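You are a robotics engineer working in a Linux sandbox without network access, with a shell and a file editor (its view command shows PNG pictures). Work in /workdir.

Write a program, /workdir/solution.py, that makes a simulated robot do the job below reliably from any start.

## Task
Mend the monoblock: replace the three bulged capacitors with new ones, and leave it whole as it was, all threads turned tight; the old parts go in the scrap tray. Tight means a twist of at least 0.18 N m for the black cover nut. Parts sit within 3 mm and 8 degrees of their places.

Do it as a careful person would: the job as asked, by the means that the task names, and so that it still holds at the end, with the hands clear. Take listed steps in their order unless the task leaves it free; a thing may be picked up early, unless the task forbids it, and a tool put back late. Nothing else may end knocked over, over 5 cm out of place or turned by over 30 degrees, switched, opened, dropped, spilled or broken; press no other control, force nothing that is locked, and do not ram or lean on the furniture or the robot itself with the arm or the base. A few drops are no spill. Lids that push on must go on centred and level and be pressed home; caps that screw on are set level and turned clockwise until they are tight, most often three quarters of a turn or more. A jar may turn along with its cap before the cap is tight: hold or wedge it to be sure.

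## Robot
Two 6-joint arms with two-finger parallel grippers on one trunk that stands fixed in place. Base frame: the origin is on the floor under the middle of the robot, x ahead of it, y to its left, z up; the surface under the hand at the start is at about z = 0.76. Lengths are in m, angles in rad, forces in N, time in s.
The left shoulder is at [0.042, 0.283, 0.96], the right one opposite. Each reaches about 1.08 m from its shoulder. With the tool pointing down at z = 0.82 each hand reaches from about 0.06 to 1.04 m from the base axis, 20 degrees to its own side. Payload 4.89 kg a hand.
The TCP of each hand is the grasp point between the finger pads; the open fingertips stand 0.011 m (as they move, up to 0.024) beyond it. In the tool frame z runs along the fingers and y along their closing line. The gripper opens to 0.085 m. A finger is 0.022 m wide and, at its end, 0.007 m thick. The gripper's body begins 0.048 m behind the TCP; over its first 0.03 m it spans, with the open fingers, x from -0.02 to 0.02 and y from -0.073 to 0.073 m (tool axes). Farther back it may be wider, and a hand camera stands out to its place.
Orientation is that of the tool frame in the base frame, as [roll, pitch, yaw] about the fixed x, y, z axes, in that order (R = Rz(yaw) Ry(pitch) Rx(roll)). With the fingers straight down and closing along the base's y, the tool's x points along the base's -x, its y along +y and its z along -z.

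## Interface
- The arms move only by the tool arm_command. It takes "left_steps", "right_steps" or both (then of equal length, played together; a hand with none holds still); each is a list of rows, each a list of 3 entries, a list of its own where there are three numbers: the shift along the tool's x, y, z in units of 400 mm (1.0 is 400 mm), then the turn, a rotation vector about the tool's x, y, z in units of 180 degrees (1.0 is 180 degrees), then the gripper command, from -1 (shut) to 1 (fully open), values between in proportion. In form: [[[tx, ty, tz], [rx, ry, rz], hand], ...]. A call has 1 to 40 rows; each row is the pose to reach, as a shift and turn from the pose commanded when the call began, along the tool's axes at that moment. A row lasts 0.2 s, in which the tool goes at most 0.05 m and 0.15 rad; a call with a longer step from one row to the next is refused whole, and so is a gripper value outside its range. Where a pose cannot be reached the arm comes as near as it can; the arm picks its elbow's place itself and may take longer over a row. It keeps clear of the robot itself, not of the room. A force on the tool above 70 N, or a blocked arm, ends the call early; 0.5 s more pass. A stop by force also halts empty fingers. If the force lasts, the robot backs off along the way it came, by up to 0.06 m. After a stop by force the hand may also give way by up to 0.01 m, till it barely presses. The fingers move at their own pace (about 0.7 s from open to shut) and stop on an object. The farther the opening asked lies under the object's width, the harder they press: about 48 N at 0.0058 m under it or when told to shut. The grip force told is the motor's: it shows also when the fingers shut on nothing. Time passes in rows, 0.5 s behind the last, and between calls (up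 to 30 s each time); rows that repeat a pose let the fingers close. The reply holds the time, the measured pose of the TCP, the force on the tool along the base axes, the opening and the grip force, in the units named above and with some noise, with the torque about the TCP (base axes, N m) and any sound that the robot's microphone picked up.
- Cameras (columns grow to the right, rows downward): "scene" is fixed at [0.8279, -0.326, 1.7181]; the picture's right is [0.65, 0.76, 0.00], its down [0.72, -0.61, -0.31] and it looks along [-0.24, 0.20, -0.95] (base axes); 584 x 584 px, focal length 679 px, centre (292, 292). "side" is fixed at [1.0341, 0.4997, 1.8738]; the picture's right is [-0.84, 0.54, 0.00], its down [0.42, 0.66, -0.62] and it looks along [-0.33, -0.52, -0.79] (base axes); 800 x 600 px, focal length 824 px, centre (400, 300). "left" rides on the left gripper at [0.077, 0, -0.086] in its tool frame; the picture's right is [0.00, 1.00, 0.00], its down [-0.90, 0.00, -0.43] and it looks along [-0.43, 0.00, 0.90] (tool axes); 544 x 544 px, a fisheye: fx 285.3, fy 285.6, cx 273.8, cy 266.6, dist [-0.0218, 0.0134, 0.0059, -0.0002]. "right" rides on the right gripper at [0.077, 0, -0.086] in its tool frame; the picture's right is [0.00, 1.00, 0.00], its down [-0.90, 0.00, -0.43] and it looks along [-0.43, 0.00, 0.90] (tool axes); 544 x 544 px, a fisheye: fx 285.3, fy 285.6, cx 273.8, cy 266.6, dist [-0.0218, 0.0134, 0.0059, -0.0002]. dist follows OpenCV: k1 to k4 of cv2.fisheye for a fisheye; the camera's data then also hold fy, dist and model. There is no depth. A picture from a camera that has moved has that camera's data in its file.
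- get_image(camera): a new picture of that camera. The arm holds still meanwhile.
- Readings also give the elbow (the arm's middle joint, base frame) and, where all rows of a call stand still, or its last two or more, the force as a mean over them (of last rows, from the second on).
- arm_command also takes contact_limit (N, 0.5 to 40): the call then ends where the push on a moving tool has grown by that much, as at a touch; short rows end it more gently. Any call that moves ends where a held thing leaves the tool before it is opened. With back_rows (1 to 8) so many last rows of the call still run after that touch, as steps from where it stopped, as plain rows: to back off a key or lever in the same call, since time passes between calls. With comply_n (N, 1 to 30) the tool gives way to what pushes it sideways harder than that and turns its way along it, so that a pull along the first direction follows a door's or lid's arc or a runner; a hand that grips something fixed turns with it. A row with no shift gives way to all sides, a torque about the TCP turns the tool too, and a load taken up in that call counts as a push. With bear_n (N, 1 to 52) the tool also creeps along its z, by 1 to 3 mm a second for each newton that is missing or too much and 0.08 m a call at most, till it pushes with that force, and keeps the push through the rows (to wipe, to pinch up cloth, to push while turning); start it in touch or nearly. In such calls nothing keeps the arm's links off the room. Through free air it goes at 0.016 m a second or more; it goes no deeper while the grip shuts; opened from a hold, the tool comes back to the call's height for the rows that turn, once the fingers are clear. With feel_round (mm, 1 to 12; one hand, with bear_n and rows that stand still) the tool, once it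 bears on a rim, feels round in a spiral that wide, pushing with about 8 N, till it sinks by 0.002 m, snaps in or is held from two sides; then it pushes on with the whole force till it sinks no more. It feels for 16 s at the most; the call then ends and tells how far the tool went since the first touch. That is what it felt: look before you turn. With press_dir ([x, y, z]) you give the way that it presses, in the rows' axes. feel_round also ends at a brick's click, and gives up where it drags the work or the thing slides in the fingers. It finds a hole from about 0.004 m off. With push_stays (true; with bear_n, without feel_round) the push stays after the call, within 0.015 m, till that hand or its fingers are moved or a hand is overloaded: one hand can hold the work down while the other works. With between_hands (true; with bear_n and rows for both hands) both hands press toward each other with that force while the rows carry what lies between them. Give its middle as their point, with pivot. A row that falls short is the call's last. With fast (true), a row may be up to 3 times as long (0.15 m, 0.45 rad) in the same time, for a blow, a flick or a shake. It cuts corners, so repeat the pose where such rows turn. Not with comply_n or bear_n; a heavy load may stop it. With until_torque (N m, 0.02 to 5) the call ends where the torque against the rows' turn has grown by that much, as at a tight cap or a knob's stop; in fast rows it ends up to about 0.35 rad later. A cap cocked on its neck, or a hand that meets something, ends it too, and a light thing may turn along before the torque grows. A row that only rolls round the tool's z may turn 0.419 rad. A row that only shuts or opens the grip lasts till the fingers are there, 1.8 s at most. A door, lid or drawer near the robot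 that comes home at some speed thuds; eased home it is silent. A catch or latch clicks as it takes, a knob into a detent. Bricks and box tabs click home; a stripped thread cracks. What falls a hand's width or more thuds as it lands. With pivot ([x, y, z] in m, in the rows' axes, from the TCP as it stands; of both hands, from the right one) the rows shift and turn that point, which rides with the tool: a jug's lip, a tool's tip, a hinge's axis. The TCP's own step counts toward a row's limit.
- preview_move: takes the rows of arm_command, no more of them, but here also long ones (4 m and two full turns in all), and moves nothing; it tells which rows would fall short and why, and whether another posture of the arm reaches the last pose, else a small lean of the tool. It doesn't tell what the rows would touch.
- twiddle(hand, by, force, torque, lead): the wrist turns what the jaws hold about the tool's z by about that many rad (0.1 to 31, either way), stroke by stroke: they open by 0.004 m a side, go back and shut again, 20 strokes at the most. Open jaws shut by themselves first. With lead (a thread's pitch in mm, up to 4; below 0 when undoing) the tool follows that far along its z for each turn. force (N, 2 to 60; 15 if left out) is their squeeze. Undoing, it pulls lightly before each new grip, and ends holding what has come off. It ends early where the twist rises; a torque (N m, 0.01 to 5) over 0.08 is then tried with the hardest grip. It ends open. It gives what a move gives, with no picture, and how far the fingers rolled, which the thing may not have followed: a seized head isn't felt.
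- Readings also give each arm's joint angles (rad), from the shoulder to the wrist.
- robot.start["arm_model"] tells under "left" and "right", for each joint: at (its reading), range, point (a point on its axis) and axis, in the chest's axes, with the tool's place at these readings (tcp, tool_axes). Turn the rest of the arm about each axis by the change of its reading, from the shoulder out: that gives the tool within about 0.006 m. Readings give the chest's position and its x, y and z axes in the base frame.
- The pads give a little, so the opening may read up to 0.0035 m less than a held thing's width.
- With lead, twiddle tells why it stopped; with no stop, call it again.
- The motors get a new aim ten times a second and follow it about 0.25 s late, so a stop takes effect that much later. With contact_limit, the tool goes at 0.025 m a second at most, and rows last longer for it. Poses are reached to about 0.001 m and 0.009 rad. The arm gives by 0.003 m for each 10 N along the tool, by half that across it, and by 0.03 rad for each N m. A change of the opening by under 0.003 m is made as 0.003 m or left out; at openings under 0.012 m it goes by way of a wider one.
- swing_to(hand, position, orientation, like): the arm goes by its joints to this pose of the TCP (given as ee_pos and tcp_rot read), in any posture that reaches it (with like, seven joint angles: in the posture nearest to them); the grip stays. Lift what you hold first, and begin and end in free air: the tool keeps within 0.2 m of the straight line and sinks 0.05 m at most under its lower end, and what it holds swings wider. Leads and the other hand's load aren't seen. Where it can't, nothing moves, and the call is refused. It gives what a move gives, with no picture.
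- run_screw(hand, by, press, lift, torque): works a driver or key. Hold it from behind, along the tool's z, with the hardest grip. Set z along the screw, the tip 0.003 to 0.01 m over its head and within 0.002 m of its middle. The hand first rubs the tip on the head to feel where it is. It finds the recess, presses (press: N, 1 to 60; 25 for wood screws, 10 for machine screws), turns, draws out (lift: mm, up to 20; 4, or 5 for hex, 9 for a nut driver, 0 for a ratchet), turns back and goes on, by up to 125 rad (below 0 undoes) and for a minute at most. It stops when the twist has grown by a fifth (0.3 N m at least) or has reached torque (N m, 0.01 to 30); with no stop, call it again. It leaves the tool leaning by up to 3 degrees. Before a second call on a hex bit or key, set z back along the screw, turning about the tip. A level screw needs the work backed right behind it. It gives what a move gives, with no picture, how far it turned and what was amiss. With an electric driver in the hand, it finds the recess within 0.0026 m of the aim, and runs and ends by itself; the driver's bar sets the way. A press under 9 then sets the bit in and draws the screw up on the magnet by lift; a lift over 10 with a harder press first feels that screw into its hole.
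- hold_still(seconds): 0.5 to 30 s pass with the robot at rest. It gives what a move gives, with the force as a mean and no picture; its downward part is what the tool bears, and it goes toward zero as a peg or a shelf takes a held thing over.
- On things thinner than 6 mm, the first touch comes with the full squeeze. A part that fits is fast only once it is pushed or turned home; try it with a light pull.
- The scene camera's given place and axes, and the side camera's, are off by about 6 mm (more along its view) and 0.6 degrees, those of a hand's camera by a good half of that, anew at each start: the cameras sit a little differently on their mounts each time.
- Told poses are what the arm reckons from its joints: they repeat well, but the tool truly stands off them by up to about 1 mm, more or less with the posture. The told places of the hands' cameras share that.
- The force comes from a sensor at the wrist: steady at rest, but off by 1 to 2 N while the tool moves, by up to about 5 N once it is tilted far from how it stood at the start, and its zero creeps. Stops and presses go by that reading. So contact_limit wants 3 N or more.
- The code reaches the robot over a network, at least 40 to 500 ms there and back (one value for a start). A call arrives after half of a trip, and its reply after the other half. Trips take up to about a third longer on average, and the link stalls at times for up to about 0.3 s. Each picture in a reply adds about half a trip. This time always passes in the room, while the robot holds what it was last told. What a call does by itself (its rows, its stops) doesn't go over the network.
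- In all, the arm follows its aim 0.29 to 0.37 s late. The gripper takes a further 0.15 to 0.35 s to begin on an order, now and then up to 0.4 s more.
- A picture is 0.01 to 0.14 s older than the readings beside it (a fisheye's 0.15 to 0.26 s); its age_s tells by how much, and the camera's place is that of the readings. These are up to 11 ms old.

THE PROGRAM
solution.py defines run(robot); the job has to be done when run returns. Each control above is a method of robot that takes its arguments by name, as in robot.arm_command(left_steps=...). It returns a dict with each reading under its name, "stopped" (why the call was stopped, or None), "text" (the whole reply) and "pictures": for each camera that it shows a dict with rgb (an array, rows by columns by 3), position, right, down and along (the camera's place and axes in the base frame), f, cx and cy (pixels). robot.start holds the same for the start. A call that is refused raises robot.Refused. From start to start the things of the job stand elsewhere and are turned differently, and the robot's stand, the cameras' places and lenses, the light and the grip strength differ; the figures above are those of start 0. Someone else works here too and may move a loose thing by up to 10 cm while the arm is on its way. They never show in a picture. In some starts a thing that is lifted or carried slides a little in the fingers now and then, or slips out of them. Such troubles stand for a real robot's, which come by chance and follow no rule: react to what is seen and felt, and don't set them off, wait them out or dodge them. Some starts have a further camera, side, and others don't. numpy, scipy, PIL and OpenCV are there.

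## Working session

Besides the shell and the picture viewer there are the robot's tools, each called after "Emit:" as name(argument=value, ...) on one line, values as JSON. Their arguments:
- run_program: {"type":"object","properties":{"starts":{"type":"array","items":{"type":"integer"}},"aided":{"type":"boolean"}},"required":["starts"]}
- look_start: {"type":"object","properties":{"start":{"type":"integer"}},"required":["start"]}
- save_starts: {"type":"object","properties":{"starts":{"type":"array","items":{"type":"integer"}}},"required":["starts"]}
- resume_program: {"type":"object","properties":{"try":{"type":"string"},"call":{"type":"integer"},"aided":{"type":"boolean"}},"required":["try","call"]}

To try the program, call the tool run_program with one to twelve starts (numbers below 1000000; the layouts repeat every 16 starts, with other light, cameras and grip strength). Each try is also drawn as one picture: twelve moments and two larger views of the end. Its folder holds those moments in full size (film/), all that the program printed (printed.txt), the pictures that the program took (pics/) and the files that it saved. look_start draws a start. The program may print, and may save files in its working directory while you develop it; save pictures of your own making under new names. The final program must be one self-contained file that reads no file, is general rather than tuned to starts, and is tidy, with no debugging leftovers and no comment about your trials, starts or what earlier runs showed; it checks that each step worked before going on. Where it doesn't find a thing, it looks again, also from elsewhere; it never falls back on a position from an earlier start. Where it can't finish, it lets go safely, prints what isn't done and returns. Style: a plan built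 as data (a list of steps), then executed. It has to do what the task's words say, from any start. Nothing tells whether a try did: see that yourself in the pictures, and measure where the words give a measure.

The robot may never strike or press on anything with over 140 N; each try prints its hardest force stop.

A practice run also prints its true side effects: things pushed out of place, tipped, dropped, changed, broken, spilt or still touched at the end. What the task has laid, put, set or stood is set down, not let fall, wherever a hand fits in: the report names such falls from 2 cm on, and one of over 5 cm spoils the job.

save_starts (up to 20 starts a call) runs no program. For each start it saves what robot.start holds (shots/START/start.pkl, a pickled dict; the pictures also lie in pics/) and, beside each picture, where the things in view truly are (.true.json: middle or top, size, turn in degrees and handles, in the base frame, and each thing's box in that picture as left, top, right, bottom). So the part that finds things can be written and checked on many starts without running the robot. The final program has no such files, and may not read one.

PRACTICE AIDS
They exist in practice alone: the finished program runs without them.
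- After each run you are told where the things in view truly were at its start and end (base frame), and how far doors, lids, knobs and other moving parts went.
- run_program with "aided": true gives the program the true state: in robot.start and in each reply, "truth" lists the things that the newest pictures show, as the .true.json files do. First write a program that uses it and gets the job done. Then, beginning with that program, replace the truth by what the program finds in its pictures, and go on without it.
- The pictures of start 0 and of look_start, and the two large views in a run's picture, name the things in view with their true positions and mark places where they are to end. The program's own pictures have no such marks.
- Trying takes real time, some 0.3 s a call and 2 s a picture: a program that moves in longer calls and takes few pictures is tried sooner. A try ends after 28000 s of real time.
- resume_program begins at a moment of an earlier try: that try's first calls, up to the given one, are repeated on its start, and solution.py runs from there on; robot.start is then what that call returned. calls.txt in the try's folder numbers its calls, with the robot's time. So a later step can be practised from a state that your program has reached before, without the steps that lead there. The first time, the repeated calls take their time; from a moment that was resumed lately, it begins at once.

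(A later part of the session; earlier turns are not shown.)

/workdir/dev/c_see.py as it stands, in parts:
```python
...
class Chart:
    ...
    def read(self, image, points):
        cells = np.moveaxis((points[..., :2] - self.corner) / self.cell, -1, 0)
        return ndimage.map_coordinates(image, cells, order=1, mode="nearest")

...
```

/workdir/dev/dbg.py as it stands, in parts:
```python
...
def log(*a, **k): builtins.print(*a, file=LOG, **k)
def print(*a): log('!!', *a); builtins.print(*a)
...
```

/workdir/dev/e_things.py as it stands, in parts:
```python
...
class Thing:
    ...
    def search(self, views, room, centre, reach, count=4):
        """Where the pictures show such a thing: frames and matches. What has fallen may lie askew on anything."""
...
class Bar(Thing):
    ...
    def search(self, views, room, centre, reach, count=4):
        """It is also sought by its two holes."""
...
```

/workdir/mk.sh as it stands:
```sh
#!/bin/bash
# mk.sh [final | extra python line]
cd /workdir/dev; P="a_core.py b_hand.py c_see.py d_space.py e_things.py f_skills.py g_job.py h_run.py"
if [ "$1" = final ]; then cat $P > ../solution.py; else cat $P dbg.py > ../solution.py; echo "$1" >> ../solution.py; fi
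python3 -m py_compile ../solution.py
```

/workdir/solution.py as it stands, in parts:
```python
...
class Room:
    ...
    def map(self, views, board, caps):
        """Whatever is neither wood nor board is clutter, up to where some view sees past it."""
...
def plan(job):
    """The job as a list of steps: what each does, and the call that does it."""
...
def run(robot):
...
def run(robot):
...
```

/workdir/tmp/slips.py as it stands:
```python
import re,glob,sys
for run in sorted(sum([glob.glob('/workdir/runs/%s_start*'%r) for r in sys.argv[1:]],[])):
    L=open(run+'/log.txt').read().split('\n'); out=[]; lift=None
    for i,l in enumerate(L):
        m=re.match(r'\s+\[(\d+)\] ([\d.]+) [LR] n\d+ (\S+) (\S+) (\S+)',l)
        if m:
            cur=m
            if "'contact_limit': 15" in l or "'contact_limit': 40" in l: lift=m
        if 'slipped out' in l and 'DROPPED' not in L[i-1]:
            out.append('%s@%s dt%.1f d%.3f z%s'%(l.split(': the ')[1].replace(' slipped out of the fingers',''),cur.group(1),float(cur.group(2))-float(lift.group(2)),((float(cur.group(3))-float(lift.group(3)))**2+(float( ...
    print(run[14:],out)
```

```bash
cd /workdir && ls runs | tail -11 && cp -r dev dev_bak7 && python3 tmp/slips.py 031; for r in runs/031_*; do echo $r $(grep -B3 'tighten .*-> True' $r/log.txt | grep -o 'Tz [-0-9.]*' | tr '\n' ' '); done; ls runs/031_start64 | grep -v -E '^v[0-9]|^state'; cat runs/031_start64/printed.txt
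```

```text
030_start75
031_start62
031_start64
031_start65
031_start66
031_start67
031_start68
031_start69
031_start70
031_start71
031_start73
031_start62 ['new capacitor@580 dt5.6 d0.092 z0.8376']
031_start64 ['cover nut@141 dt0.0 d0.000 z0.8944', 'cover@649 dt0.0 d0.000 z0.8717', 'cover nut@706 dt0.0 d0.000 z0.8172']
031_start65 []
031_start66 []
031_start67 []
031_start68 ['cover nut@647 dt2.0 d0.003 z0.8906']
031_start69 []
031_start70 []
031_start71 []
031_start73 []
runs/031_start62 Tz 0.23 Tz 0.25 Tz 0.26 Tz 0.21 Tz 0.26 Tz 0.33
runs/031_start64 Tz 0.02 Tz 0.07 Tz 0.2 Tz 0.05 Tz 0.19 Tz 0.25
runs/031_start65 Tz 0.28 Tz 0.29 Tz 0.34 Tz 0.28 Tz 0.19 Tz 0.33
runs/031_start66 Tz 0.27 Tz 0.27 Tz 0.3 Tz 0.22 Tz 0.28 Tz 0.29
runs/031_start67 Tz 0.1 Tz 0.18 Tz 0.23 Tz 0.04 Tz 0.04 Tz 0.15
runs/031_start68 Tz 0.24 Tz 0.27 Tz 0.29 Tz 0.24 Tz 0.27 Tz 0.26
runs/031_start69 Tz 0.23 Tz 0.3 Tz 0.29 Tz 0.21 Tz 0.32 Tz 0.4
runs/031_start70 Tz 0.18 Tz 0.28 Tz 0.31 Tz 0.27 Tz 0.28 Tz 0.35
runs/031_start71 Tz 0.09 Tz 0.07 Tz -0.04 Tz 0.25 Tz 0.31 Tz 0.32
runs/031_start73 Tz 0.23 Tz 0.17 Tz 0.18 Tz 0.19 Tz 0.16 Tz 0.14
calls.txt
film
film.png
log.txt
pics
printed.txt
solution.py
unscrew a cover nut: the cover nut slipped out of the fingers
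put the cover back: the cover slipped out of the fingers
screw a cover nut tight: the cover nut slipped out of the fingers
LEFT 0 t 1688.9
```

View /workdir/runs/031_start64/film.png

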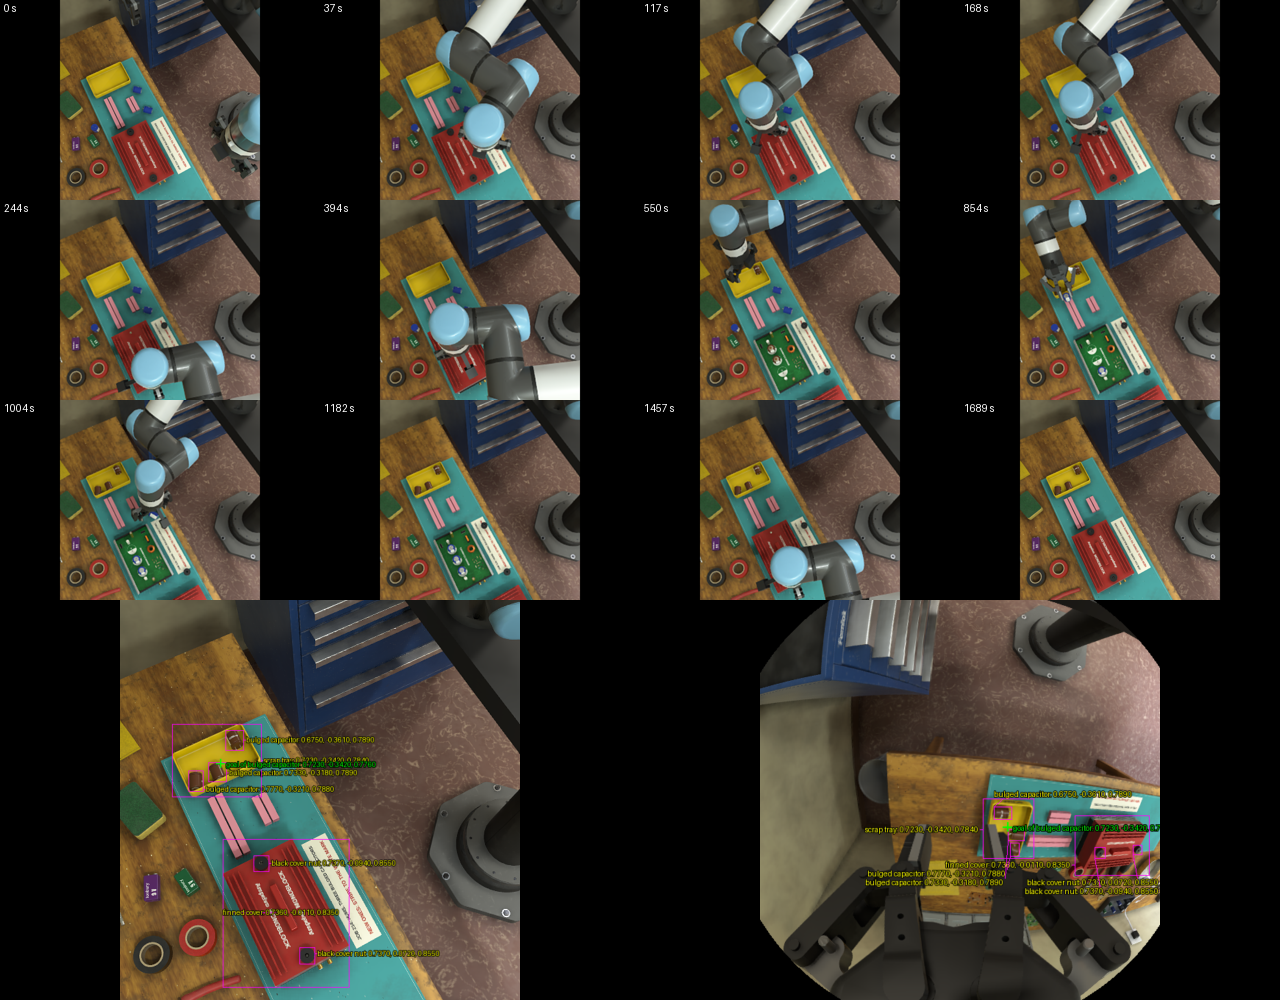

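```bash
cd /workdir && cat > tmp/twists.py <<'EOF'
import sys,glob,re
for pat in sys.argv[1:]:
  for r in sorted(glob.glob(f'/workdir/runs/{pat}*')):
    L=open(r+'/log.txt').read().split('\n')
    for i,l in enumerate(L):
        if l.startswith('   tighten'):
            j=i-1; rows=[]
            while 'until_torque' not in L[j]:
                m=re.search(r'n(\d+) .*y(\S+) F .*Tz (\S+) w (\S+) (\S+)',L[j])
                if m: rows.append([float(x) for x in m.groups()])
                j-=1
            rows.reverse()
            free=(rows[0][2]+rows[1][2])/2
            print(r[14:],l[-5:],'free %.2f'%free,'grip %.0f'%rows[-1][4],' '.join('%d'%round(100*(x[2]-free)) for x in rows[3:]))
EOF
python3 tmp/twists.py 031 030; sed -n 90,228p dev/b_hand.py
```

```text
031_start62 True  free -0.02 grip 44 16 19 25 27 28
031_start62 True  free -0.02 grip 43 1 -3 9 9 14 19 22 18 29 23 28 35
031_start64 True  free 0.03 grip 28 11 11 6 -4 8 18 22 20 16 11 12 10 2 -2 10 20 22 20 20 15 14 10 5 -1 5 18
031_start64 True  free 0.01 grip 29 1 -2 5 14 17 25 22 20 16 18 14 7 1 -5 9 16 20 17 15 14 10 3 1 4 18 24
031_start65 True  free 0.01 grip 40 10 -2 20 24 20 26 26 27 32
031_start65 True  free -0.03 grip 40 6 2 -2 0 11 20 16 24 22 31 22 36
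031_start66 True  free 0.01 grip 40 5 3 14 26 26 29
031_start66 True  free -0.01 grip 41 0 10 12 20 25 20 23 29 30
031_start67 True  free -0.01 grip 28 8 6 6 15 24 24 20 18 15 12 12 4 2 14 24 29 24 18 16 8 6 4 -2 12 20 24
031_start67 True  free 0.01 grip 28 5 2 12 16 18 22 24 22 24 20 16 16 10 6 -2 2 12 18 16 18 18 14 6 4 4 14
031_start68 True  free -0.01 grip 41 -1 12 20 24 24 26 29 30
031_start68 True  free -0.01 grip 41 5 9 11 14 20 20 21 18 22 25 28 27
031_start69 True  free 0.02 grip 36 22 21 28 27
031_start69 True  free 0.03 grip 37 18 30 38
031_start70 True  free 0.02 grip 38 17 20 14 2 16 26 29
031_start70 True  free 0.03 grip 38 -3 11 10 23 19 11 10 15 19 22 24 25 32
031_start71 True  free 0.02 grip 30 11 2 6 17 26 22 27 25 25 22 18 13 9 4 3 13 25 25 22 21 20 19 16 7 5 -6
031_start71 True  free 0.02 grip 30 10 8 18 19 25 23 29 30
031_start73 True  free 0.01 grip 23 3 9 17 24 20 16 18 13 14 8 1 14 19 24 18 15 14 12 9 6 6 15 25 22 16 17
031_start73 True  free 0.02 grip 23 4 5 7 -7 11 15 19 17 20 16 22 22 17 16 13 10 7 2 15 21 21 23 18 17 14 12
030_start43 True  free 0.01 grip 34 12 26 18 20 24 26 24 18 14 2 12 22 28 28
030_start43 True  free 0.03 grip 28 10 6 14 14 16 18 20 25 30
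030_start54 True  free -0.01 grip 36 16 6 12 16 20 21 24 27 30
030_start54 True  free -0.01 grip 36 14 11 2 1 11 26 29
030_start55 True  free 0.02 grip 26 3 10 13 17 14 17 13 8 2 2 13 25 23 25 19 17 12 13 8 5 1 10 20 25 21 16
030_start55 True  free -0.01 grip 25 10 14 16 18 24 22 20 14 8 -6 8 20 30 26
030_start56 True  free -0.01 grip 33 -2 5 18 19 21 23 26 27 21 26 22 20 19 13 12 7 0 9 19 26 27 18 23 17 15 8
030_start56 True  free 0.01 grip 32 4 3 16 15 20 24 29 24 23 20 22 16 17 13 9 -1 12 23 27 23 25 20 18 12 9 10
030_start58 True  free -0.02 grip 27 23 28 29
030_start58 True  free 0.01 grip 28 2 2 2 12 12 18 20 18 26 26 24 18 16 15 8 2 1 16 20 26 20 18 18 12 10 6
030_start60 alse  free -0.04 grip 25 5 9 10 13 15 8 8 5 0 9 17 21 12 19 19 16 14 6 6 0 1 16 24 21 22 15
030_start60 True  free -0.04 grip 25 3 -2 10 16 26 18 16 10 12 6 3 3 15 24 22 22 20 16 12 10 6 -3 10 20 18 22
030_start60 True  free -0.01 grip 25 4 6 8 6 -2 5 9 16 20 18 25 22 16 16 13 8 7 0 9 17 20 19 19 18 13 11
030_start61 True  free 0.01 grip 40 3 4 11 13 14 18 22 23 24 27 30
030_start61 True  free -0.01 grip 35 6 0 14 16 22 26 20 22 30 30
030_start63 True  free -0.01 grip 26 2 3 10 20 21 23 24 21 21 16 10 9 6 -1 6 16 26 21 24 17 12 11 4 5 10 15
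030_start63 True  free -0.02 grip 27 0 3 -3 7 13 13 14 20 24 21 17 19 18 13 11 8 0 3 14 23 19 22 19 12 7 8
030_start75 True  free -0.03 grip 25 18 18 20 18 11 12 4 10 16 22 24 24 18 20 16 12 6 6 6 18 22 22 18 16 18 8
030_start75 True  free -0.01 grip 24 6 0 12 20 29 20 16 16 12 11 8 0 11 20 24 20 18 16 16 12 8 2 8 16 22 20
        self.held, self.hold, self.held_width = None, np.eye(4), 0.0
        self.unladen = self.push

    def reading(self, name):
        return np.array(self.link.last[f"{self.side}_{name}"], float)

    @property
    def now(self):
        return pose(self.reading("ee_pos"), Rotation.from_euler("xyz", self.reading("tcp_rot")).as_matrix())

    @property
    def width(self):
        return float(self.reading("grip_width"))

    @property
    def push(self):
        """The upward force on the tool."""
        return float(self.reading("force")[2])

    @property
    def twist(self):
        return float(self.reading("ft_torque")[2])

    def facing(self, point):
        """The yaw at which the camera is between the shoulder and a point."""
        return float(bearing(point - self.chain.base))

    def reaches(self, point):
        return np.linalg.norm((point - self.chain.base)[:2]) < 0.93

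    def load_balls(self):
        if not self.held:
            return np.zeros((0, 4))
        balls = self.held.balls()
        return np.c_[carry(self.hold, balls[:, :3]), balls[:, 3]]

    def load_above(self, frame):
        return (self.now @ self.hold)[2, 3] - frame[2, 3]

    def balls(self, *openings):
        """Balls in the tool frame that wrap what the gripper holds, and itself: as it is, or at these openings."""
        openings = openings if openings and not self.held else [self.width]
        return np.vstack([*map(tool_balls, openings), self.load_balls()])

    def sweep(self):
        """The same for the fingers' whole way to the opening asked."""
        return self.balls(*np.linspace(self.width, self.opening, int(abs(self.opening - self.width) / 0.018 + 1.85)))

    def heard(self, sound):
        return any(sound in line for line in self.link.last["text"].splitlines() if "heard" in line)

    def play(self, poses, **options):
        """Runs through the poses. Returns why it stopped early, or None."""
        grip = float(np.clip(self.opening / 0.085 * 2 - 1, -1, 1))
        for first in range(0, len(poses), 40):
            part, back = poses[first:first + 40], inverse(self.aim)
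            steps = [back @ t for t in part]
            rows = [[(s[:3, 3] / 0.4).tolist(), (Rotation.from_matrix(s[:3, :3]).as_rotvec() / np.pi).tolist(), grip]
                    for s in steps]
            reply = self.link.call("arm_command", **{f"{self.side}_steps": rows}, **options)
            stopped = reply["stopped"] or ("out of reach" if "out of reach" in reply["text"] else None)
            self.aim = part[-1]
            if stopped or "bear_n" in options:
                same_axes = np.allclose(steps[-1][:3, :3], np.eye(3), atol=1e-6) and "measured one" not in reply["text"]
                self.aim = pose(self.now[:3, 3], (self.aim if same_axes else self.now)[:3, :3])
            if self.held and (self.width < self.held_width - 0.004 or "left the tool" in reply["text"]):
                lost, self.held = self.held, None
                lost.drop(self.now @ self.hold)
                raise Trouble(f"the {lost.name} slipped out of the fingers")
            if stopped:
                return stopped
        return None

    def slide(self, target, step=0.04, rest=0, **options):
        return self.play(straight(self.aim, target, step) + [target] * rest, **options)

    def shift(self, by, step=0.04, rest=0, **options):
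        return self.slide(shifted(self.aim, by), step, rest, **options)

    def feel(self, by, step=0.002, limit=4.0):
        """Shifts slowly till it touches something; tells whether it did."""
        return self.shift(by, step, contact_limit=limit) is not None

    def feel_round(self, force, width):
        """Bears on a rim, feels round for the hole, and pushes down into it."""
        self.play([self.aim] * 3, bear_n=force, feel_round=width, press_dir=(-self.aim[2, :3]).tolist())

    def settle(self, target, point=(0, 0, 0), within=0.0003):
        """In free air: brings a point of the tool to where it is at the target pose."""
        for _ in range(3):
            if np.linalg.norm(turn_between(self.now, self.aim)) > 0.014:
                self.aim = self.now
            elif np.linalg.norm(miss := carry(target, point) - carry(self.now, point)) < within:
                return
            else:
                self.aim = shifted(target, -miss)
            self.slide(target, rest=1)

    def relax(self):
        """Takes the strain off the arm."""
        self.slide(pose(self.now[:3, 3], self.aim[:3, :3]))

    def press(self, force):
        """Feels its way down and bears on what it meets."""
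        self.unladen = self.push
        if not self.feel(-UP * 0.022):
            raise Trouble("the fingers found nothing to bear on")
        for _ in range(8):
            if (lack := force - (self.push - self.unladen)) < 4:
                return
            self.shift(-UP * lack / 3500, 0.003, rest=1)
        raise Trouble("what the fingers bear on gives way")

    def holds_fast(self):
        """A light pull at what the fingers grip, till that resists or comes along."""
        start, height = self.aim, self.now[2, 3]
        for pull in (0.0025, 0.004, 0.0055):
            self.slide(shifted(start, UP * (height + pull - start[2, 3])), rest=2)
            if self.push < self.unladen - 3:
                break
            if self.now[2, 3] - height > 0.001:
                return False
        self.slide(start)
        return True

    def grip(self, opening):
        self.opening = opening
        self.play([self.aim])

    def pinch(self, width):
        """Grips hard; tells whether something of that width is between the fingers."""
        self.grip(width - 0.007 if width > 0.015 else 0.0)
        return abs(self.width - width + 0.0005) < 0.0028

    def look(self):
        view = View(self.link.call("get_image", camera=self.side)["pictures"][self.side], self.mount)
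        view.tool = view.told @ inverse(self.camera)
        view.hide(view.tool, tool_balls(self.width))
        return view
```

```bash
cd /workdir && ./mk.sh final && wc solution.py && python3 -m pyflakes solution.py 2>&1 | head; grep -n -i -E 'open\(|pickle|truth|start [0-9]|trial|debug|earlier|#' solution.py; sed -n 1,40p solution.py; cat dev/d_space.py
```

```text
  2110  13142 108934 solution.py
python3.13: No module named pyflakes
21:# ---------------------------------------------------------------- geometry
189:# ---------------------------------------------------------------- cameras
248:# ---------------------------------------------------------------- arms
417:# ---------------------------------------------------------------- seeing
660:# ---------------------------------------------------------------- room to move
855:# ---------------------------------------------------------------- things
1294:# ---------------------------------------------------------------- handling
1338:    # ---- looking
1391:    # ---- picking up
1454:    # ---- setting down
1513:# ---------------------------------------------------------------- the job
1540:    # ---- finding things
1627:    # ---- the cover, the bar and other loose parts
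1754:    # ---- nuts
1871:    # ---- bulged capacitors
1934:    # ---- new capacitors
2035:    # ---- after trouble
from itertools import combinations

import cv2
import numpy as np
from scipy import ndimage
from scipy.optimize import least_squares
from scipy.spatial.distance import cdist
from scipy.spatial.transform import Rotation

UP = np.array([0.0, 0.0, 1.0])
QUARTER = np.pi / 2
BOARD_HEIGHT = 0.012
HOVER = 0.04
GOOD_MATCH = 0.3


class Trouble(Exception):
    """A step did not work out."""


# ---------------------------------------------------------------- geometry

def vec(*parts):
    return np.hstack(parts).astype(float)


def unit(v):
    return v / (np.linalg.norm(v, axis=-1, keepdims=True) + 1e-12)


def wrap(angle, period=2 * np.pi):
    return (angle + period / 2) % period - period / 2


def heading(angle):
    return np.stack([np.cos(angle), np.sin(angle), np.zeros_like(angle)], -1)


def bearing(v):
    return np.arctan2(v[..., 1], v[..., 0])


# ---------------------------------------------------------------- room to move

def block(frame, half_x, half_y, top, x=0.0, y=0.0, rounding=0.0):
    """An upright solid on the bench, given in a frame: place, heading, half sizes, corner radius, top."""
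    place = carry(frame, (x, y, top))
    return vec(place[:2], yaw_of(frame), half_x, half_y, rounding, place[2])


def outline_distance(solid, points):
    x, y, yaw, half_x, half_y, rounding, _ = solid
    dx, dy = points[..., 0] - x, points[..., 1] - y
    u = np.abs(dx * np.cos(yaw) + dy * np.sin(yaw)) - half_x + rounding
    v = np.abs(dy * np.cos(yaw) - dx * np.sin(yaw)) - half_y + rounding
    return corner_distance(u, v) - rounding


def corner_distance(u, v):
    return np.hypot(np.maximum(u, 0), np.maximum(v, 0)) + np.minimum(np.maximum(u, v), 0)


class Room:
    """What stands on the bench: the known things, and outlines of the clutter behind them at a few heights."""

    FAR = 0.03

    def __init__(self, bench, things):
        self.bench, self.things = bench, things
        self.chart, self.open_part, self.clutter, self.bare = None, None, [], []

    def solids(self, skip=()):
        return [solid for thing in self.things if thing.frame is not None and thing not in skip for solid in thing.solids()]

    def parking(self, side):
        """Where the idle hand of that side waits."""
        return vec(0.5, np.sign(side) * 0.45, self.bench + 0.34)

    def holds(self, point):
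        """Whether a point is over the open part of the bench, the only place where things are sought."""
        return self.open_part is None or outline_distance(self.open_part, point) < 0

    def floor(self, point, skip=()):
        """The height of the highest broad surface under a point."""
        return max([self.bench] + [s[6] for s in self.solids(skip) if min(s[3:5]) > 0.014 and outline_distance(s, point) < 0])

    def in_sight(self, view, point, skip=()):
        line = np.linspace(point + UP * 0.008, view.eye, 30)[1:]
        hidden = any(((outline_distance(s, line) < 0) & (line[:, 2] < s[6])).any() for s in self.solids(skip) if min(s[3:5]) > 0.03)
        return bool(view.sample(view.usable, point[None])[0]) and not hidden

    def map(self, views, board, caps):
        """Whatever is neither wood nor board is clutter, up to where some view sees past it."""
        self.chart = chart = Chart(board.frame[:3, 3] + [0.06, 0, 0], (0.28, 0.62), 0.002)
        cells = chart.plane(0)
        off_board = outline_distance(board.solids()[0], cells)
        behind = (off_board > 0.002) & (cells[..., 0] > board.frame[0, 3] - 0.1)
        off_caps = np.min([outline_distance(cap.solids()[0], cells) for cap in caps] + [np.ones(chart.shape)], 0)

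        def distance(mask):
            return (ndimage.distance_transform_edt(~mask) - ndimage.distance_transform_edt(mask) - 0.5 + mask) * chart.cell

        def covered(colours, height):
            shown, seen = chart.votes(views, colours, self.bench + height)
            return shown < np.minimum(1.2, 0.45 * seen + 0.01)

        def without_specks(mask):
            patches = ndimage.label(ndimage.binary_opening(mask, np.ones((2, 2))))[0]
            return (patches > 0) & (np.bincount(patches.ravel())[patches] > 60)

        self.clutter = [(self.bench + top, distance(without_specks(covered(["wood", "teal"], section) & behind & (off_caps > spare))))
                        for section, top, spare in ((0.009, 0.018, 0.002), (0.027, 0.033, 0.014), (0.045, 0.05, 0.02))]
        beside = (off_board > 0) & (np.abs(cells[..., 0] - board.frame[0, 3]) < 0.115)
        grounds = ((["teal", "white"], BOARD_HEIGHT, off_board < 0), (["teal"], BOARD_HEIGHT, off_board < 0), (["wood"], 0, beside))
        self.bare = [(self.bench + height, colours, distance(ndimage.binary_opening(covered(colours, height) | ~area, np.ones((3, 3)))))
                     for colours, height, area in grounds]

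    def gaps(self, points, radii, skip=()):
        """How far each ball is from the nearest thing, up to FAR."""
        flat, radii = points.reshape(-1, 3), np.broadcast_to(radii, points.shape[:-1]).reshape(-1)
        low = flat[:, 2] - radii
        gap = np.minimum(low - self.bench, self.FAR)
        for solid in self.solids(skip):
            k = np.flatnonzero(low < solid[6] + self.FAR)
            k = k[np.abs(flat[k, :2] - solid[:2]).max(1) < np.hypot(*solid[3:5]) + radii[k] + self.FAR]
            gap[k] = np.minimum(gap[k], corner_distance(outline_distance(solid, flat[k]), flat[k, 2] - solid[6]) - radii[k])
        for top, distance in self.clutter:
            k = np.flatnonzero(low < top + self.FAR)
            gap[k] = np.minimum(gap[k], corner_distance(self.chart.read(distance, flat[k]), flat[k, 2] - top) - radii[k])
        return gap.reshape(points.shape[:-1])

    def clearance(self, tools, balls, skip=()):
        """The least gap of a set of balls at each tool pose."""
        return self.gaps(carry(np.asarray(tools), balls[:, :3]), balls[:, 3], skip).min(-1)

    def arm_clearance(self, chain, tools):
        joints = chain.links(chain.joints(tools)[0])[1]
        return self.gaps(joints, 0.07).min(-1)

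    def leeway(self, hand, tools, opening, skip=(), lift=0.03):
        """The least gap of the gripper at each pose and on the way in; -1 where the arm cannot work there."""
        tools = np.asarray(tools).reshape(-1, 4, 4)
        way = np.stack([backed(tools, by) for by in (0, 0.012, 0.026, HOVER)] + [pose(UP * lift) @ tools])
        good = hand.chain.joints(way)[1].min(0) > 0.002
        good &= np.linalg.norm(backed(way, 0.16)[..., :3, 3] - self.parking(-hand.chain.base[1]), axis=-1).min(0) > 0.2
        good[good] = self.arm_clearance(hand.chain, way[::3, good]).min(0) > 0.004
        balls = np.vstack([finger_balls(opening), body_balls(opening) + [0, 0, 0, 0.003]])
        gap = np.full(len(tools), -1.0)
        gap[good] = self.clearance(way[:3, good], balls, skip).min(0)
        return gap

    def free_spots(self, rim, colour, turns, margin):
        """Frames on bare ground at which a thing with that rim and colour shows, and has a margin to everything else."""
        outline = np.unique(np.vstack([rim * [share, share, 0] for share in (1, 0.66, 0.33, 0)]).round(4), axis=0)
        spots = []
        for level, bare in ((level, bare) for level, colours, bare in self.bare if colour not in colours):
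            places = self.chart.place(np.argwhere(bare[::5, ::5] > np.abs(outline).max(0)[:2].min() + 0.006) * 5, level)
            frames = spread([flat_pose(0, 0, 0, turn) for turn in turns], places)
            frames = frames[self.chart.read(bare, carry(frames, outline)).min(1, initial=1) > 0.006]
            for solid in self.solids():
                if solid[6] > level + 0.003:
                    frames = frames[outline_distance(solid, carry(frames, outline)).min(1, initial=1) > margin]
            spots.append(frames)
        return np.unique(np.concatenate(spots), axis=0)


def tip_depth(opening):
    """How far the fingertips stand beyond the TCP."""
    return np.sqrt(0.0575 ** 2 - (opening / 2 - 0.0057) ** 2) - 0.0335


def finger_balls(opening):
    half, tip = opening / 2, tip_depth(opening)
    one = np.vstack([grid(np.linspace(-0.01, 0.01, 5), [half + 0.001, half + 0.006], [tip - 0.001], [0.001]),
                     grid([-0.0075, 0, 0.0075], [half + 0.0035], tip - np.arange(0.006, 0.037, 0.0075), [0.0035]),
                     grid([-0.0025, 0.0025], [half + 0.009], tip - vec(0.013, 0.02, 0.027, 0.034), [0.0048])])
    return np.vstack([one, one * [1, -1, 1, 1]])


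def body_balls(opening):
    half, tip = opening / 2, tip_depth(opening)
    knuckle, heel = vec(half + 0.005, tip - 0.043), vec(half + 0.022, tip - 0.05)
    outer = vec(min(0.056 + 0.33 * half, 0.062), -0.064 - 0.58 * half)
    links = [(0.007, (knuckle + heel) / 2)] + [(0.007, p) for p in np.linspace(heel, outer, 5)]
    links += [(0.012, p) for p in np.linspace(knuckle, (0.0127, -0.083), 4)]
    one = np.array([(side * x, y, z, 0.0075) for x, (y, z) in links for side in (-1, 1)])
    rim = heading(np.arange(12) * np.pi / 6) * 0.03 - UP * 0.113
    camera = carry(pose((0.0825, 0, -0.101), spin([0, -0.445, 0])), grid(*[[-0.007, 0.007]] * 3))
    return np.vstack([one, one * [1, -1, 1, 1],
                      grid([0], [-0.022, 0, 0.022], [-0.07, -0.09], [0.02]),
                      np.c_[rim, np.full(12, 0.009)], grid([0], [0], [-0.14, -0.17, -0.2], [0.041]),
                      grid([-0.049, -0.035], [-0.011, 0.011], [-0.092, -0.104, -0.116], [0.0075]),
                      np.c_[camera, np.full(8, 0.008)], [(0.048, 0, -0.12, 0.008), (0.063, 0, -0.113, 0.008)]])


def tool_balls(opening):
    return np.vstack([finger_balls(opening), body_balls(opening)])


def arm_balls(hand, tool, opening):
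    """Balls in the base frame around a gripper and its wrist."""
    balls = tool_balls(opening)[::2] + [0, 0, 0, 0.003]
    joints = hand.chain.links(hand.chain.joints(tool)[0])[1]
    return np.vstack([np.c_[carry(tool, balls[:, :3]), balls[:, 3]], np.c_[joints, np.full(4, 0.06)]])


def ball_gap(a, b):
    return (cdist(a[:, :3], b[:, :3]) - a[:, 3:] - b[:, 3]).min()


def route(room, hand, goal, other_arm, margin=0.014):
    """The lowest clear way to a pose: up, across, down. Near its ends it may be as tight as they are."""
    chain, start, balls = hand.chain, hand.aim, hand.sweep()
    ends = np.array([start[:3, 3], goal[:3, 3]])
    tight = np.minimum(room.clearance([start, goal], balls) - 0.001, margin)
    arm_tight = min(room.arm_clearance(chain, start) - 0.002, 0)
    arms_apart = min(ball_gap(arm_balls(hand, start, hand.opening), other_arm) - 0.001, 0.004)
    for level in ends[:, 2].min() + np.arange(0, 0.24, 0.012):
        a, b = (shifted(t, UP * max(0, level - t[2, 3])) for t in (start, goal))
        path, legs = [start], []
        for leg, poses in enumerate((straight(start, a, 0.03), chain.swing(a, b), straight(b, goal, 0.03))):
            for t in poses:
                t = goal if np.allclose(t, goal) else chain.within_reach(t, 0.003)
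                path += straight(path[-1], t, 0.048, 0.147) if not np.allclose(t, path[-1], atol=1e-5) else []
            path += path[-1:] if len(path) > len(legs) + 1 else []
            legs += [leg] * (len(path) - len(legs) - 1)
        if not legs:
            return [goal]
        tools, legs = map(np.array, zip(*[(t, leg) for a, b, leg in zip(path, path[1:], legs) for t in straight(a, b, 0.008, 0.05)]))
        across = (np.maximum(tight, 0) + 0.005 + 0.3 * cdist(tools[:, :2, 3], ends[:, :2])).min(1).clip(None, margin)
        if ((chain.joints(tools)[1] > 0).all() and (room.arm_clearance(chain, tools) > arm_tight * (legs == 0)).all()
                and (room.clearance(tools, balls) >= np.choose(legs, [tight[0], across, tight[1]])).all()
                and all(ball_gap(arm_balls(hand, t, hand.opening), other_arm) > arms_apart for t in path[1:])):
            return path[1:]
    raise Trouble("there is no clear way for the arm")
```

```bash
cd /workdir && python3 - <<'EOF'
p='dev/a_core.py'; s=open(p).read()
if not s.startswith('"""'):
    open(p,'w').write('"""Mends the monoblock: opens it, swaps its three bulged capacitors for new ones, and closes it tight again.\n\nThe list of steps is built by plan() and executed by run(), at the end of this file.\n"""\n\n'+s)
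EOF
./mk.sh final && python3 - <<'EOF'
import ast,re,collections
s=open('/workdir/solution.py').read(); t=ast.parse(s)
words=collections.Counter(re.findall(r'\w+',s))
print('unused:',[n.name for n in ast.walk(t) if isinstance(n,(ast.FunctionDef,ast.ClassDef)) and words[n.name]<2])
print('unused names:',sorted({n.id for n in ast.walk(t) if isinstance(n,ast.Name) and isinstance(n.ctx,ast.Store) and words[n.id]<2}), sorted({n.attr for n in ast.walk(t) if isinstance(n,ast.Attribute) and isinstance(n.ctx,ast.Store) and words[n.attr]<2}))
print(max(map(len,s.split('\n'))))
EOF
head -8 solution.py; md5sum solution.py; cp solution.py final_v1.py
```

```text
unused: []
unused names: [] []
144
"""Mends the monoblock: opens it, swaps its three bulged capacitors for new ones, and closes it tight again.

The list of steps is built by plan() and executed by run(), at the end of this file.
"""

from itertools import combinations

import cv2
02c79dba81f63b8dbf921ec36e13076c  solution.py
```

Emit:
run_program(starts=[100,101,102,103,104,105,106,107,108,109])

```text
start 100: the program ran to its end; ended at 1666 s after 814 calls; force stops 0; side effects: none; picture: runs/032_start100/film.png
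truly, at the start (base frame, m): finned cover middle [0.838, -0.01, 0.835], turned -90.0 degrees; new capacitor middle [0.732, -0.106, 0.784], turned 112.0 degrees; new capacitor middle [0.709, -0.171, 0.784], turned 89.0 degrees; new capacitor middle [0.899, -0.144, 0.784], turned 29.0 degrees; black cover nut middle [0.838, 0.073, 0.855], turned -90.0 degrees; black cover nut middle [0.838, -0.093, 0.855], turned -90.0 degrees; scrap tray top [0.823, -0.342, 0.776], turned -90.0 degrees; monoblock chassis middle [0.838, -0.007, 0.813], turned -90.0 degrees; scrap tray middle [0.823, -0.342, 0.784], turned -90.0 degrees; teal job board middle [0.808, -0.03, 0.772], turned -90.0 degrees
truly, at the end (base frame, m): finned cover middle [0.838, -0.012, 0.835], turned -90.0 degrees; new capacitor middle [0.86, -0.052, 0.806], turned -90.0 degrees; new capacitor middle [0.86, 0.031, 0.805], turned -90.0 degrees; new capacitor middle [0.86, -0.011, 0.806], turned -90.0 degrees; black cover nut middle [0.838, 0.072, 0.855], turned 76.0 degrees; black cover nut middle [0.838, -0.094, 0.855], turned 7.0 degrees; bulged capacitor middle [0.777, -0.322, 0.789], turned 176.0 degrees; bulged capacitor middle [0.869, -0.358, 0.789], turned -178.0 degrees; bulged capacitor middle [0.821, -0.368, 0.789], turned 179.0 degrees; scrap tray top [0.823, -0.343, 0.776], turned -90.0 degrees
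The monoblock is mended.

start 101: the program ran to its end; ended at 1399 s after 798 calls; force stops 0; side effects: none; picture: runs/032_start101/film.png
truly, at the start (base frame, m): finned cover middle [0.788, -0.06, 0.835], turned -90.0 degrees; new capacitor middle [0.765, -0.2, 0.784], turned 46.0 degrees; new capacitor middle [0.7, -0.312, 0.784], turned 103.0 degrees; new capacitor middle [0.844, -0.225, 0.784], turned 112.0 degrees; black cover nut middle [0.788, 0.023, 0.855], turned -90.0 degrees; black cover nut middle [0.788, -0.143, 0.855], turned -90.0 degrees; scrap tray top [0.773, -0.392, 0.776], turned -90.0 degrees; scrap tray middle [0.773, -0.392, 0.784], turned -90.0 degrees; monoblock chassis middle [0.788, -0.057, 0.813], turned -90.0 degrees; teal job board middle [0.758, -0.08, 0.772], turned -90.0 degrees
truly, at the end (base frame, m): finned cover middle [0.787, -0.061, 0.835], turned -91.0 degrees; new capacitor middle [0.81, -0.019, 0.806], turned -90.0 degrees; new capacitor middle [0.809, -0.06, 0.805], turned -90.0 degrees; black cover nut middle [0.788, 0.023, 0.855], turned 51.0 degrees; black cover nut middle [0.787, -0.143, 0.855], turned 4.0 degrees; bulged capacitor middle [0.82, -0.373, 0.789], turned -179.0 degrees; bulged capacitor middle [0.72, -0.41, 0.789], turned 160.0 degrees; bulged capacitor middle [0.77, -0.367, 0.789], turned -180.0 degrees; scrap tray top [0.773, -0.392, 0.776], turned -90.0 degrees; scrap tray middle [0.773, -0.392, 0.784], turned -90.0 degrees
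The monoblock is mended.

start 102: the program ran to its end; ended at 1853 s after 958 calls; force stops 0; side effects: none; picture: runs/032_start102/film.png
truly, at the start (base frame, m): finned cover middle [0.738, -0.01, 0.835], turned -90.0 degrees; new capacitor middle [0.633, -0.151, 0.784], turned -80.0 degrees; new capacitor middle [0.636, -0.23, 0.784], turned 5.0 degrees; new capacitor middle [0.629, 0.007, 0.784], turned 45.0 degrees; black cover nut middle [0.738, 0.073, 0.855], turned -90.0 degrees; black cover nut middle [0.738, -0.093, 0.855], turned -90.0 degrees; scrap tray top [0.746, -0.342, 0.776], turned -64.0 degrees; monoblock chassis middle [0.738, -0.007, 0.813], turned -90.0 degrees; teal job board middle [0.708, -0.03, 0.772], turned -90.0 degrees; scrap tray middle [0.746, -0.342, 0.784], turned -64.0 degrees; cross screwdriver middle [0.94, 0.19, 0.775], turned -6.0 degrees; flat screwdriver middle [0.95, 0.135, 0.775], turned 5.0 degrees
truly, at the end (base frame, m): finned cover middle [0.739, -0.01, 0.835], turned -90.0 degrees; new capacitor middle [0.761, -0.01, 0.805], turned -90.0 degrees; new capacitor middle [0.761, 0.032, 0.805], turned -90.0 degrees; new capacitor middle [0.761, -0.052, 0.806], turned -90.0 degrees; black cover nut middle [0.739, 0.073, 0.855], turned 75.0 degrees; black cover nut middle [0.739, -0.093, 0.855], turned 86.0 degrees; bulged capacitor middle [0.712, -0.381, 0.789], turned -154.0 degrees; bulged capacitor middle [0.786, -0.299, 0.788], turned -175.0 degrees; bulged capacitor middle [0.735, -0.32, 0.789], turned -154.0 degrees; scrap tray top [0.746, -0.342, 0.776], turned -64.0 degrees; scrap tray middle [0.746, -0.342, 0.784], turned -64.0 degrees
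fit a new capacitor: no new capacitor could be brought to its socket
The monoblock is mended.

start 103: the program ran to its end; ended at 1470 s after 754 calls; force stops 0; side effects: none; picture: runs/032_start103/film.png
truly, at the start (base frame, m): finned cover middle [0.838, -0.01, 0.835], turned -90.0 degrees; new capacitor middle [0.723, -0.184, 0.785], turned 25.0 degrees; new capacitor middle [0.946, 0.009, 0.772], turned -159.0 degrees; new capacitor middle [0.781, -0.145, 0.785], turned -30.0 degrees; black cover nut middle [0.838, 0.073, 0.855], turned -90.0 degrees; black cover nut middle [0.838, -0.093, 0.855], turned -90.0 degrees; scrap tray top [0.769, -0.316, 0.776], turned -88.0 degrees; scrap tray middle [0.769, -0.316, 0.784], turned -88.0 degrees; monoblock chassis middle [0.838, -0.007, 0.813], turned -90.0 degrees; teal job board middle [0.808, -0.03, 0.772], turned -90.0 degrees
truly, at the end (base frame, m): finned cover middle [0.838, -0.012, 0.835], turned -91.0 degrees; new capacitor middle [0.86, -0.011, 0.806], turned -90.0 degrees; new capacitor middle [0.86, -0.054, 0.806], turned -90.0 degrees; new capacitor middle [0.861, 0.03, 0.805], turned -90.0 degrees; black cover nut middle [0.839, 0.072, 0.855], turned 108.0 degrees; black cover nut middle [0.838, -0.094, 0.855], turned 32.0 degrees; bulged capacitor middle [0.79, -0.291, 0.789], turned 1.0 degrees; bulged capacitor middle [0.709, -0.293, 0.788], turned 2.0 degrees; bulged capacitor middle [0.742, -0.292, 0.789], turned 3.0 degrees; scrap tray top [0.769, -0.316, 0.776], turned -87.0 degrees; scrap tray middle [0.769, -0.316, 0.784], turned -87.0 degrees
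The monoblock is mended.

start 104: the program ran to its end; ended at 1627 s after 823 calls; force stops 0; side effects: none; picture: runs/032_start104/film.png
truly, at the start (base frame, m): finned cover middle [0.788, -0.06, 0.835], turned -90.0 degrees; new capacitor middle [0.711, -0.192, 0.784], turned 91.0 degrees; new capacitor middle [0.896, -0.021, 0.772], turned -106.0 degrees; new capacitor middle [0.696, -0.273, 0.785], turned 13.0 degrees; black cover nut middle [0.788, 0.023, 0.855], turned -90.0 degrees; black cover nut middle [0.788, -0.143, 0.855], turned -90.0 degrees; scrap tray top [0.773, -0.392, 0.776], turned -90.0 degrees; scrap tray middle [0.773, -0.392, 0.784], turned -90.0 degrees; teal job board middle [0.758, -0.08, 0.772], turned -90.0 degrees; monoblock chassis middle [0.788, -0.056, 0.813], turned -90.0 degrees
truly, at the end (base frame, m): finned cover middle [0.788, -0.059, 0.835], turned -91.0 degrees; new capacitor middle [0.81, -0.018, 0.805], turned -91.0 degrees; new capacitor middle [0.809, -0.102, 0.805], turned -91.0 degrees; new capacitor middle [0.81, -0.06, 0.806], turned -91.0 degrees; black cover nut middle [0.789, 0.023, 0.855], turned 119.0 degrees; black cover nut middle [0.787, -0.143, 0.855], turned 1.0 degrees; bulged capacitor middle [0.82, -0.376, 0.789], turned 177.0 degrees; bulged capacitor middle [0.734, -0.366, 0.789], turned -180.0 degrees; bulged capacitor middle [0.773, -0.392, 0.794], turned -180.0 degrees; scrap tray top [0.774, -0.391, 0.776], turned -90.0 degrees; scrap tray middle [0.774, -0.391, 0.784], turned -90.0 degrees
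The monoblock is mended.

start 105: the program ran to its end; ended at 1665 s after 865 calls; force stops 0; side effects: ca nut1 on the floor; picture: runs/032_start105/film.png
truly, at the start (base frame, m): finned cover middle [0.688, -0.06, 0.835], turned -90.0 degrees; new capacitor middle [0.767, -0.327, 0.785], turned 175.0 degrees; new capacitor middle [0.793, -0.14, 0.772], turned 122.0 degrees; new capacitor middle [0.678, -0.29, 0.784], turned -17.0 degrees; black cover nut middle [0.688, 0.023, 0.855], turned -90.0 degrees; black cover nut middle [0.688, -0.143, 0.855], turned -90.0 degrees; scrap tray top [0.647, -0.373, 0.776], turned -91.0 degrees; scrap tray middle [0.647, -0.373, 0.784], turned -91.0 degrees; monoblock chassis middle [0.688, -0.057, 0.813], turned -90.0 degrees; teal job board middle [0.658, -0.08, 0.772], turned -90.0 degrees; sponge middle [0.85, -0.37, 0.776]; cross screwdriver middle [0.89, 0.14, 0.775], turned -6.0 degrees; flat screwdriver middle [0.9, 0.085, 0.775], turned 5.0 degrees; insulating tape middle [0.84, -0.1, 0.769], turned -90.0 degrees; pliers middle [0.89, -0.008, 0.768], turned -10.0 degrees
truly, at the end (base frame, m): finned cover middle [0.689, -0.06, 0.835], turned -90.0 degrees; new capacitor middle [0.711, -0.018, 0.805], turned -90.0 degrees; new capacitor middle [0.71, -0.102, 0.806], turned -90.0 degrees; new capacitor middle [0.711, -0.06, 0.806], turned -90.0 degrees; black cover nut middle [0.689, 0.023, 0.855], turned 104.0 degrees; black cover nut middle [0.58, 0.36, 0.007], turned 164.0 degrees; bulged capacitor middle [0.706, -0.356, 0.789], turned 175.0 degrees; bulged capacitor middle [0.676, -0.367, 0.789], turned 164.0 degrees; bulged capacitor middle [0.605, -0.398, 0.789], turned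 179.0 degrees; scrap tray top [0.648, -0.373, 0.776], turned -91.0 degrees; scrap tray middle [0.648, -0.373, 0.784], turned -91.0 degrees
screw a cover nut tight: the cover nut slipped out of the fingers
screw a cover nut tight: the cover nut slipped out of the fingers
screw a cover nut tight: the cover nut is not to be seen
screw a cover nut tight: the cover nut is not to be seen
screw a cover nut tight: the cover nut is not to be seen
screw a cover nut tight: the cover nut is not to be seen
Not done: screw a cover nut tight; take the hands clear

start 106: the program ran to its end; ended at 1693 s after 760 calls; force stops 0; side effects: none; picture: runs/032_start106/film.png
truly, at the start (base frame, m): finned cover middle [0.738, -0.06, 0.835], turned -90.0 degrees; new capacitor middle [0.637, -0.039, 0.785], turned -63.0 degrees; new capacitor middle [0.623, -0.124, 0.785], turned 50.0 degrees; new capacitor middle [0.825, -0.244, 0.784], turned 91.0 degrees; black cover nut middle [0.738, 0.023, 0.855], turned -90.0 degrees; black cover nut middle [0.738, -0.143, 0.855], turned -90.0 degrees; scrap tray top [0.723, -0.392, 0.776], turned -90.0 degrees; monoblock chassis middle [0.738, -0.057, 0.813], turned -90.0 degrees; teal job board middle [0.708, -0.08, 0.772], turned -90.0 degrees; scrap tray middle [0.723, -0.392, 0.784], turned -90.0 degrees
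truly, at the end (base frame, m): finned cover middle [0.739, -0.059, 0.835], turned -90.0 degrees; new capacitor middle [0.76, -0.102, 0.805], turned -90.0 degrees; new capacitor middle [0.76, -0.06, 0.806], turned -90.0 degrees; new capacitor middle [0.761, -0.018, 0.805], turned -90.0 degrees; black cover nut middle [0.739, 0.023, 0.855], turned 120.0 degrees; black cover nut middle [0.738, -0.143, 0.855], turned -67.0 degrees; bulged capacitor middle [0.771, -0.392, 0.794], turned -180.0 degrees; bulged capacitor middle [0.709, -0.375, 0.789], turned -29.0 degrees; bulged capacitor middle [0.676, -0.392, 0.794], turned -180.0 degrees; scrap tray top [0.723, -0.392, 0.776], turned -90.0 degrees; scrap tray middle [0.723, -0.392, 0.784], turned -90.0 degrees
The monoblock is mended.

start 107: the program ran to its end; ended at 1915 s after 1008 calls; force stops 0; side effects: none; picture: runs/032_start107/film.png
truly, at the start (base frame, m): finned cover middle [0.888, -0.11, 0.835], turned -90.0 degrees; new capacitor middle [0.986, -0.2, 0.778], turned -106.0 degrees; new capacitor middle [0.779, -0.14, 0.784], turned -10.0 degrees; new capacitor middle [0.787, -0.297, 0.784], turned 14.0 degrees; black cover nut middle [0.888, -0.027, 0.855], turned -90.0 degrees; black cover nut middle [0.888, -0.193, 0.855], turned -90.0 degrees; scrap tray top [0.873, -0.442, 0.776], turned -90.0 degrees; scrap tray middle [0.873, -0.442, 0.784], turned -90.0 degrees
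truly, at the end (base frame, m): finned cover middle [0.887, -0.11, 0.835], turned -90.0 degrees; new capacitor middle [0.909, -0.151, 0.806], turned -90.0 degrees; new capacitor middle [0.909, -0.109, 0.805], turned -90.0 degrees; new capacitor middle [0.909, -0.068, 0.805], turned -90.0 degrees; black cover nut middle [0.887, -0.027, 0.855], turned -3.0 degrees; black cover nut middle [0.887, -0.193, 0.855], turned -18.0 degrees; bulged capacitor middle [0.919, -0.443, 0.794], turned 180.0 degrees; bulged capacitor middle [0.833, -0.417, 0.789], turned -180.0 degrees; bulged capacitor middle [0.869, -0.469, 0.789], turned 180.0 degrees; scrap tray top [0.873, -0.443, 0.776], turned -90.0 degrees
The monoblock is mended.

start 108: the program ran to its end; ended at 1791 s after 801 calls; force stops 0; side effects: none; picture: runs/032_start108/film.png
truly, at the start (base frame, m): finned cover middle [0.788, -0.01, 0.835], turned -90.0 degrees; new capacitor middle [0.897, 0.027, 0.772], turned 77.0 degrees; new capacitor middle [0.661, -0.083, 0.784], turned 60.0 degrees; new capacitor middle [0.747, -0.159, 0.784], turned -63.0 degrees; black cover nut middle [0.788, 0.073, 0.855], turned -90.0 degrees; black cover nut middle [0.788, -0.093, 0.855], turned -90.0 degrees; scrap tray top [0.773, -0.342, 0.776], turned -90.0 degrees; scrap tray middle [0.773, -0.342, 0.784], turned -90.0 degrees; sponge middle [0.95, -0.32, 0.776]; block battery middle [0.92, -0.152, 0.768], turned -80.0 degrees
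truly, at the end (base frame, m): finned cover middle [0.788, -0.01, 0.835], turned -89.0 degrees; new capacitor middle [0.811, -0.052, 0.805], turned -90.0 degrees; new capacitor middle [0.81, 0.032, 0.805], turned -90.0 degrees; new capacitor middle [0.811, -0.01, 0.806], turned -90.0 degrees; black cover nut middle [0.788, 0.073, 0.855], turned 94.0 degrees; black cover nut middle [0.789, -0.093, 0.855], turned -92.0 degrees; bulged capacitor middle [0.819, -0.329, 0.789], turned 175.0 degrees; bulged capacitor middle [0.728, -0.316, 0.789], turned -179.0 degrees; bulged capacitor middle [0.771, -0.368, 0.789], turned 180.0 degrees; scrap tray top [0.773, -0.342, 0.776], turned -90.0 degrees; scrap tray middle [0.773, -0.342, 0.784], turned -90.0 degrees
The monoblock is mended.

start 109: the program ran to its end; ended at 1661 s after 755 calls; force stops 0; side effects: none; picture: runs/032_start109/film.png
truly, at the start (base frame, m): finned cover middle [0.788, -0.01, 0.835], turned -90.0 degrees; new capacitor middle [0.886, 0.026, 0.772], turned 1.0 degrees; new capacitor middle [0.689, -0.155, 0.784], turned 68.0 degrees; new capacitor middle [0.808, -0.246, 0.796], turned -94.0 degrees; black cover nut middle [0.788, 0.073, 0.855], turned -90.0 degrees; black cover nut middle [0.788, -0.093, 0.855], turned -90.0 degrees; scrap tray top [0.773, -0.342, 0.776], turned -90.0 degrees; scrap tray middle [0.773, -0.342, 0.784], turned -90.0 degrees; sponge middle [0.95, -0.32, 0.776]; monoblock chassis middle [0.788, -0.007, 0.813], turned -90.0 degrees; teal job board middle [0.758, -0.03, 0.772], turned -90.0 degrees; block battery middle [0.92, -0.152, 0.768], turned -80.0 degrees
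truly, at the end (base frame, m): finned cover middle [0.789, -0.009, 0.835], turned -90.0 degrees; new capacitor middle [0.811, -0.051, 0.806], turned -90.0 degrees; new capacitor middle [0.811, -0.009, 0.805], turned -90.0 degrees; new capacitor middle [0.811, 0.032, 0.806], turned -90.0 degrees; black cover nut middle [0.789, 0.073, 0.855], turned 139.0 degrees; black cover nut middle [0.788, -0.093, 0.855], turned 36.0 degrees; bulged capacitor middle [0.73, -0.357, 0.789], turned -179.0 degrees; bulged capacitor middle [0.824, -0.32, 0.789], turned 155.0 degrees; bulged capacitor middle [0.78, -0.354, 0.794], turned -180.0 degrees; scrap tray top [0.773, -0.342, 0.776], turned -90.0 degrees; scrap tray middle [0.773, -0.342, 0.784], turned -90.0 degrees
fit a new capacitor: the new capacitor slipped out of the fingers
The monoblock is mended.
```

```bash
cd /workdir; ls runs/032_start101/pics | wc -l; ls runs/032_start101/pics | tail -60 | tr '\n' ' '; echo; ls runs/032_start105/film; tail -5 runs/032_start105/calls.txt; grep -n -i -E 'left the|slip|thud' runs/032_start105/calls.txt | head
```

```text
348
625_left.json 625_left.png 627_left.json 627_left.png 629_left.json 629_left.png 631_left.json 631_left.png 633_left.json 633_left.png 641_left.json 641_left.png 652_left.json 652_left.png 654_left.json 654_left.png 656_left.json 656_left.png 658_left.json 658_left.png 660_left.json 660_left.png 662_left.json 662_left.png 664_left.json 664_left.png 671_left.json 671_left.png 682_left.json 682_left.png 684_left.json 684_left.png 686_left.json 686_left.png 688_left.json 688_left.png 690_left.json 690_left.png 692_left.json 692_left.png 694_left.json 694_left.png 700_left.json 700_left.png 769_right.json 769_right.png 771_right.json 771_right.png 773_right.json 773_right.png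 775_right.json 775_right.png 777_right.json 777_right.png 780_right.json 780_right.png 782_right.json 782_right.png 789_right.json 789_right.png 
00_0s.png
01_34s.png
02_116s.png
03_174s.png
04_242s.png
05_393s.png
06_546s.png
07_838s.png
08_992s.png
09_1160s.png
10_1456s.png
11_1665s.png
861 1652.3 s arm_command
862 1652.4 s get_image
863 1654.2 s arm_command
864 1654.3 s get_image
865 1665.3 s arm_command
```

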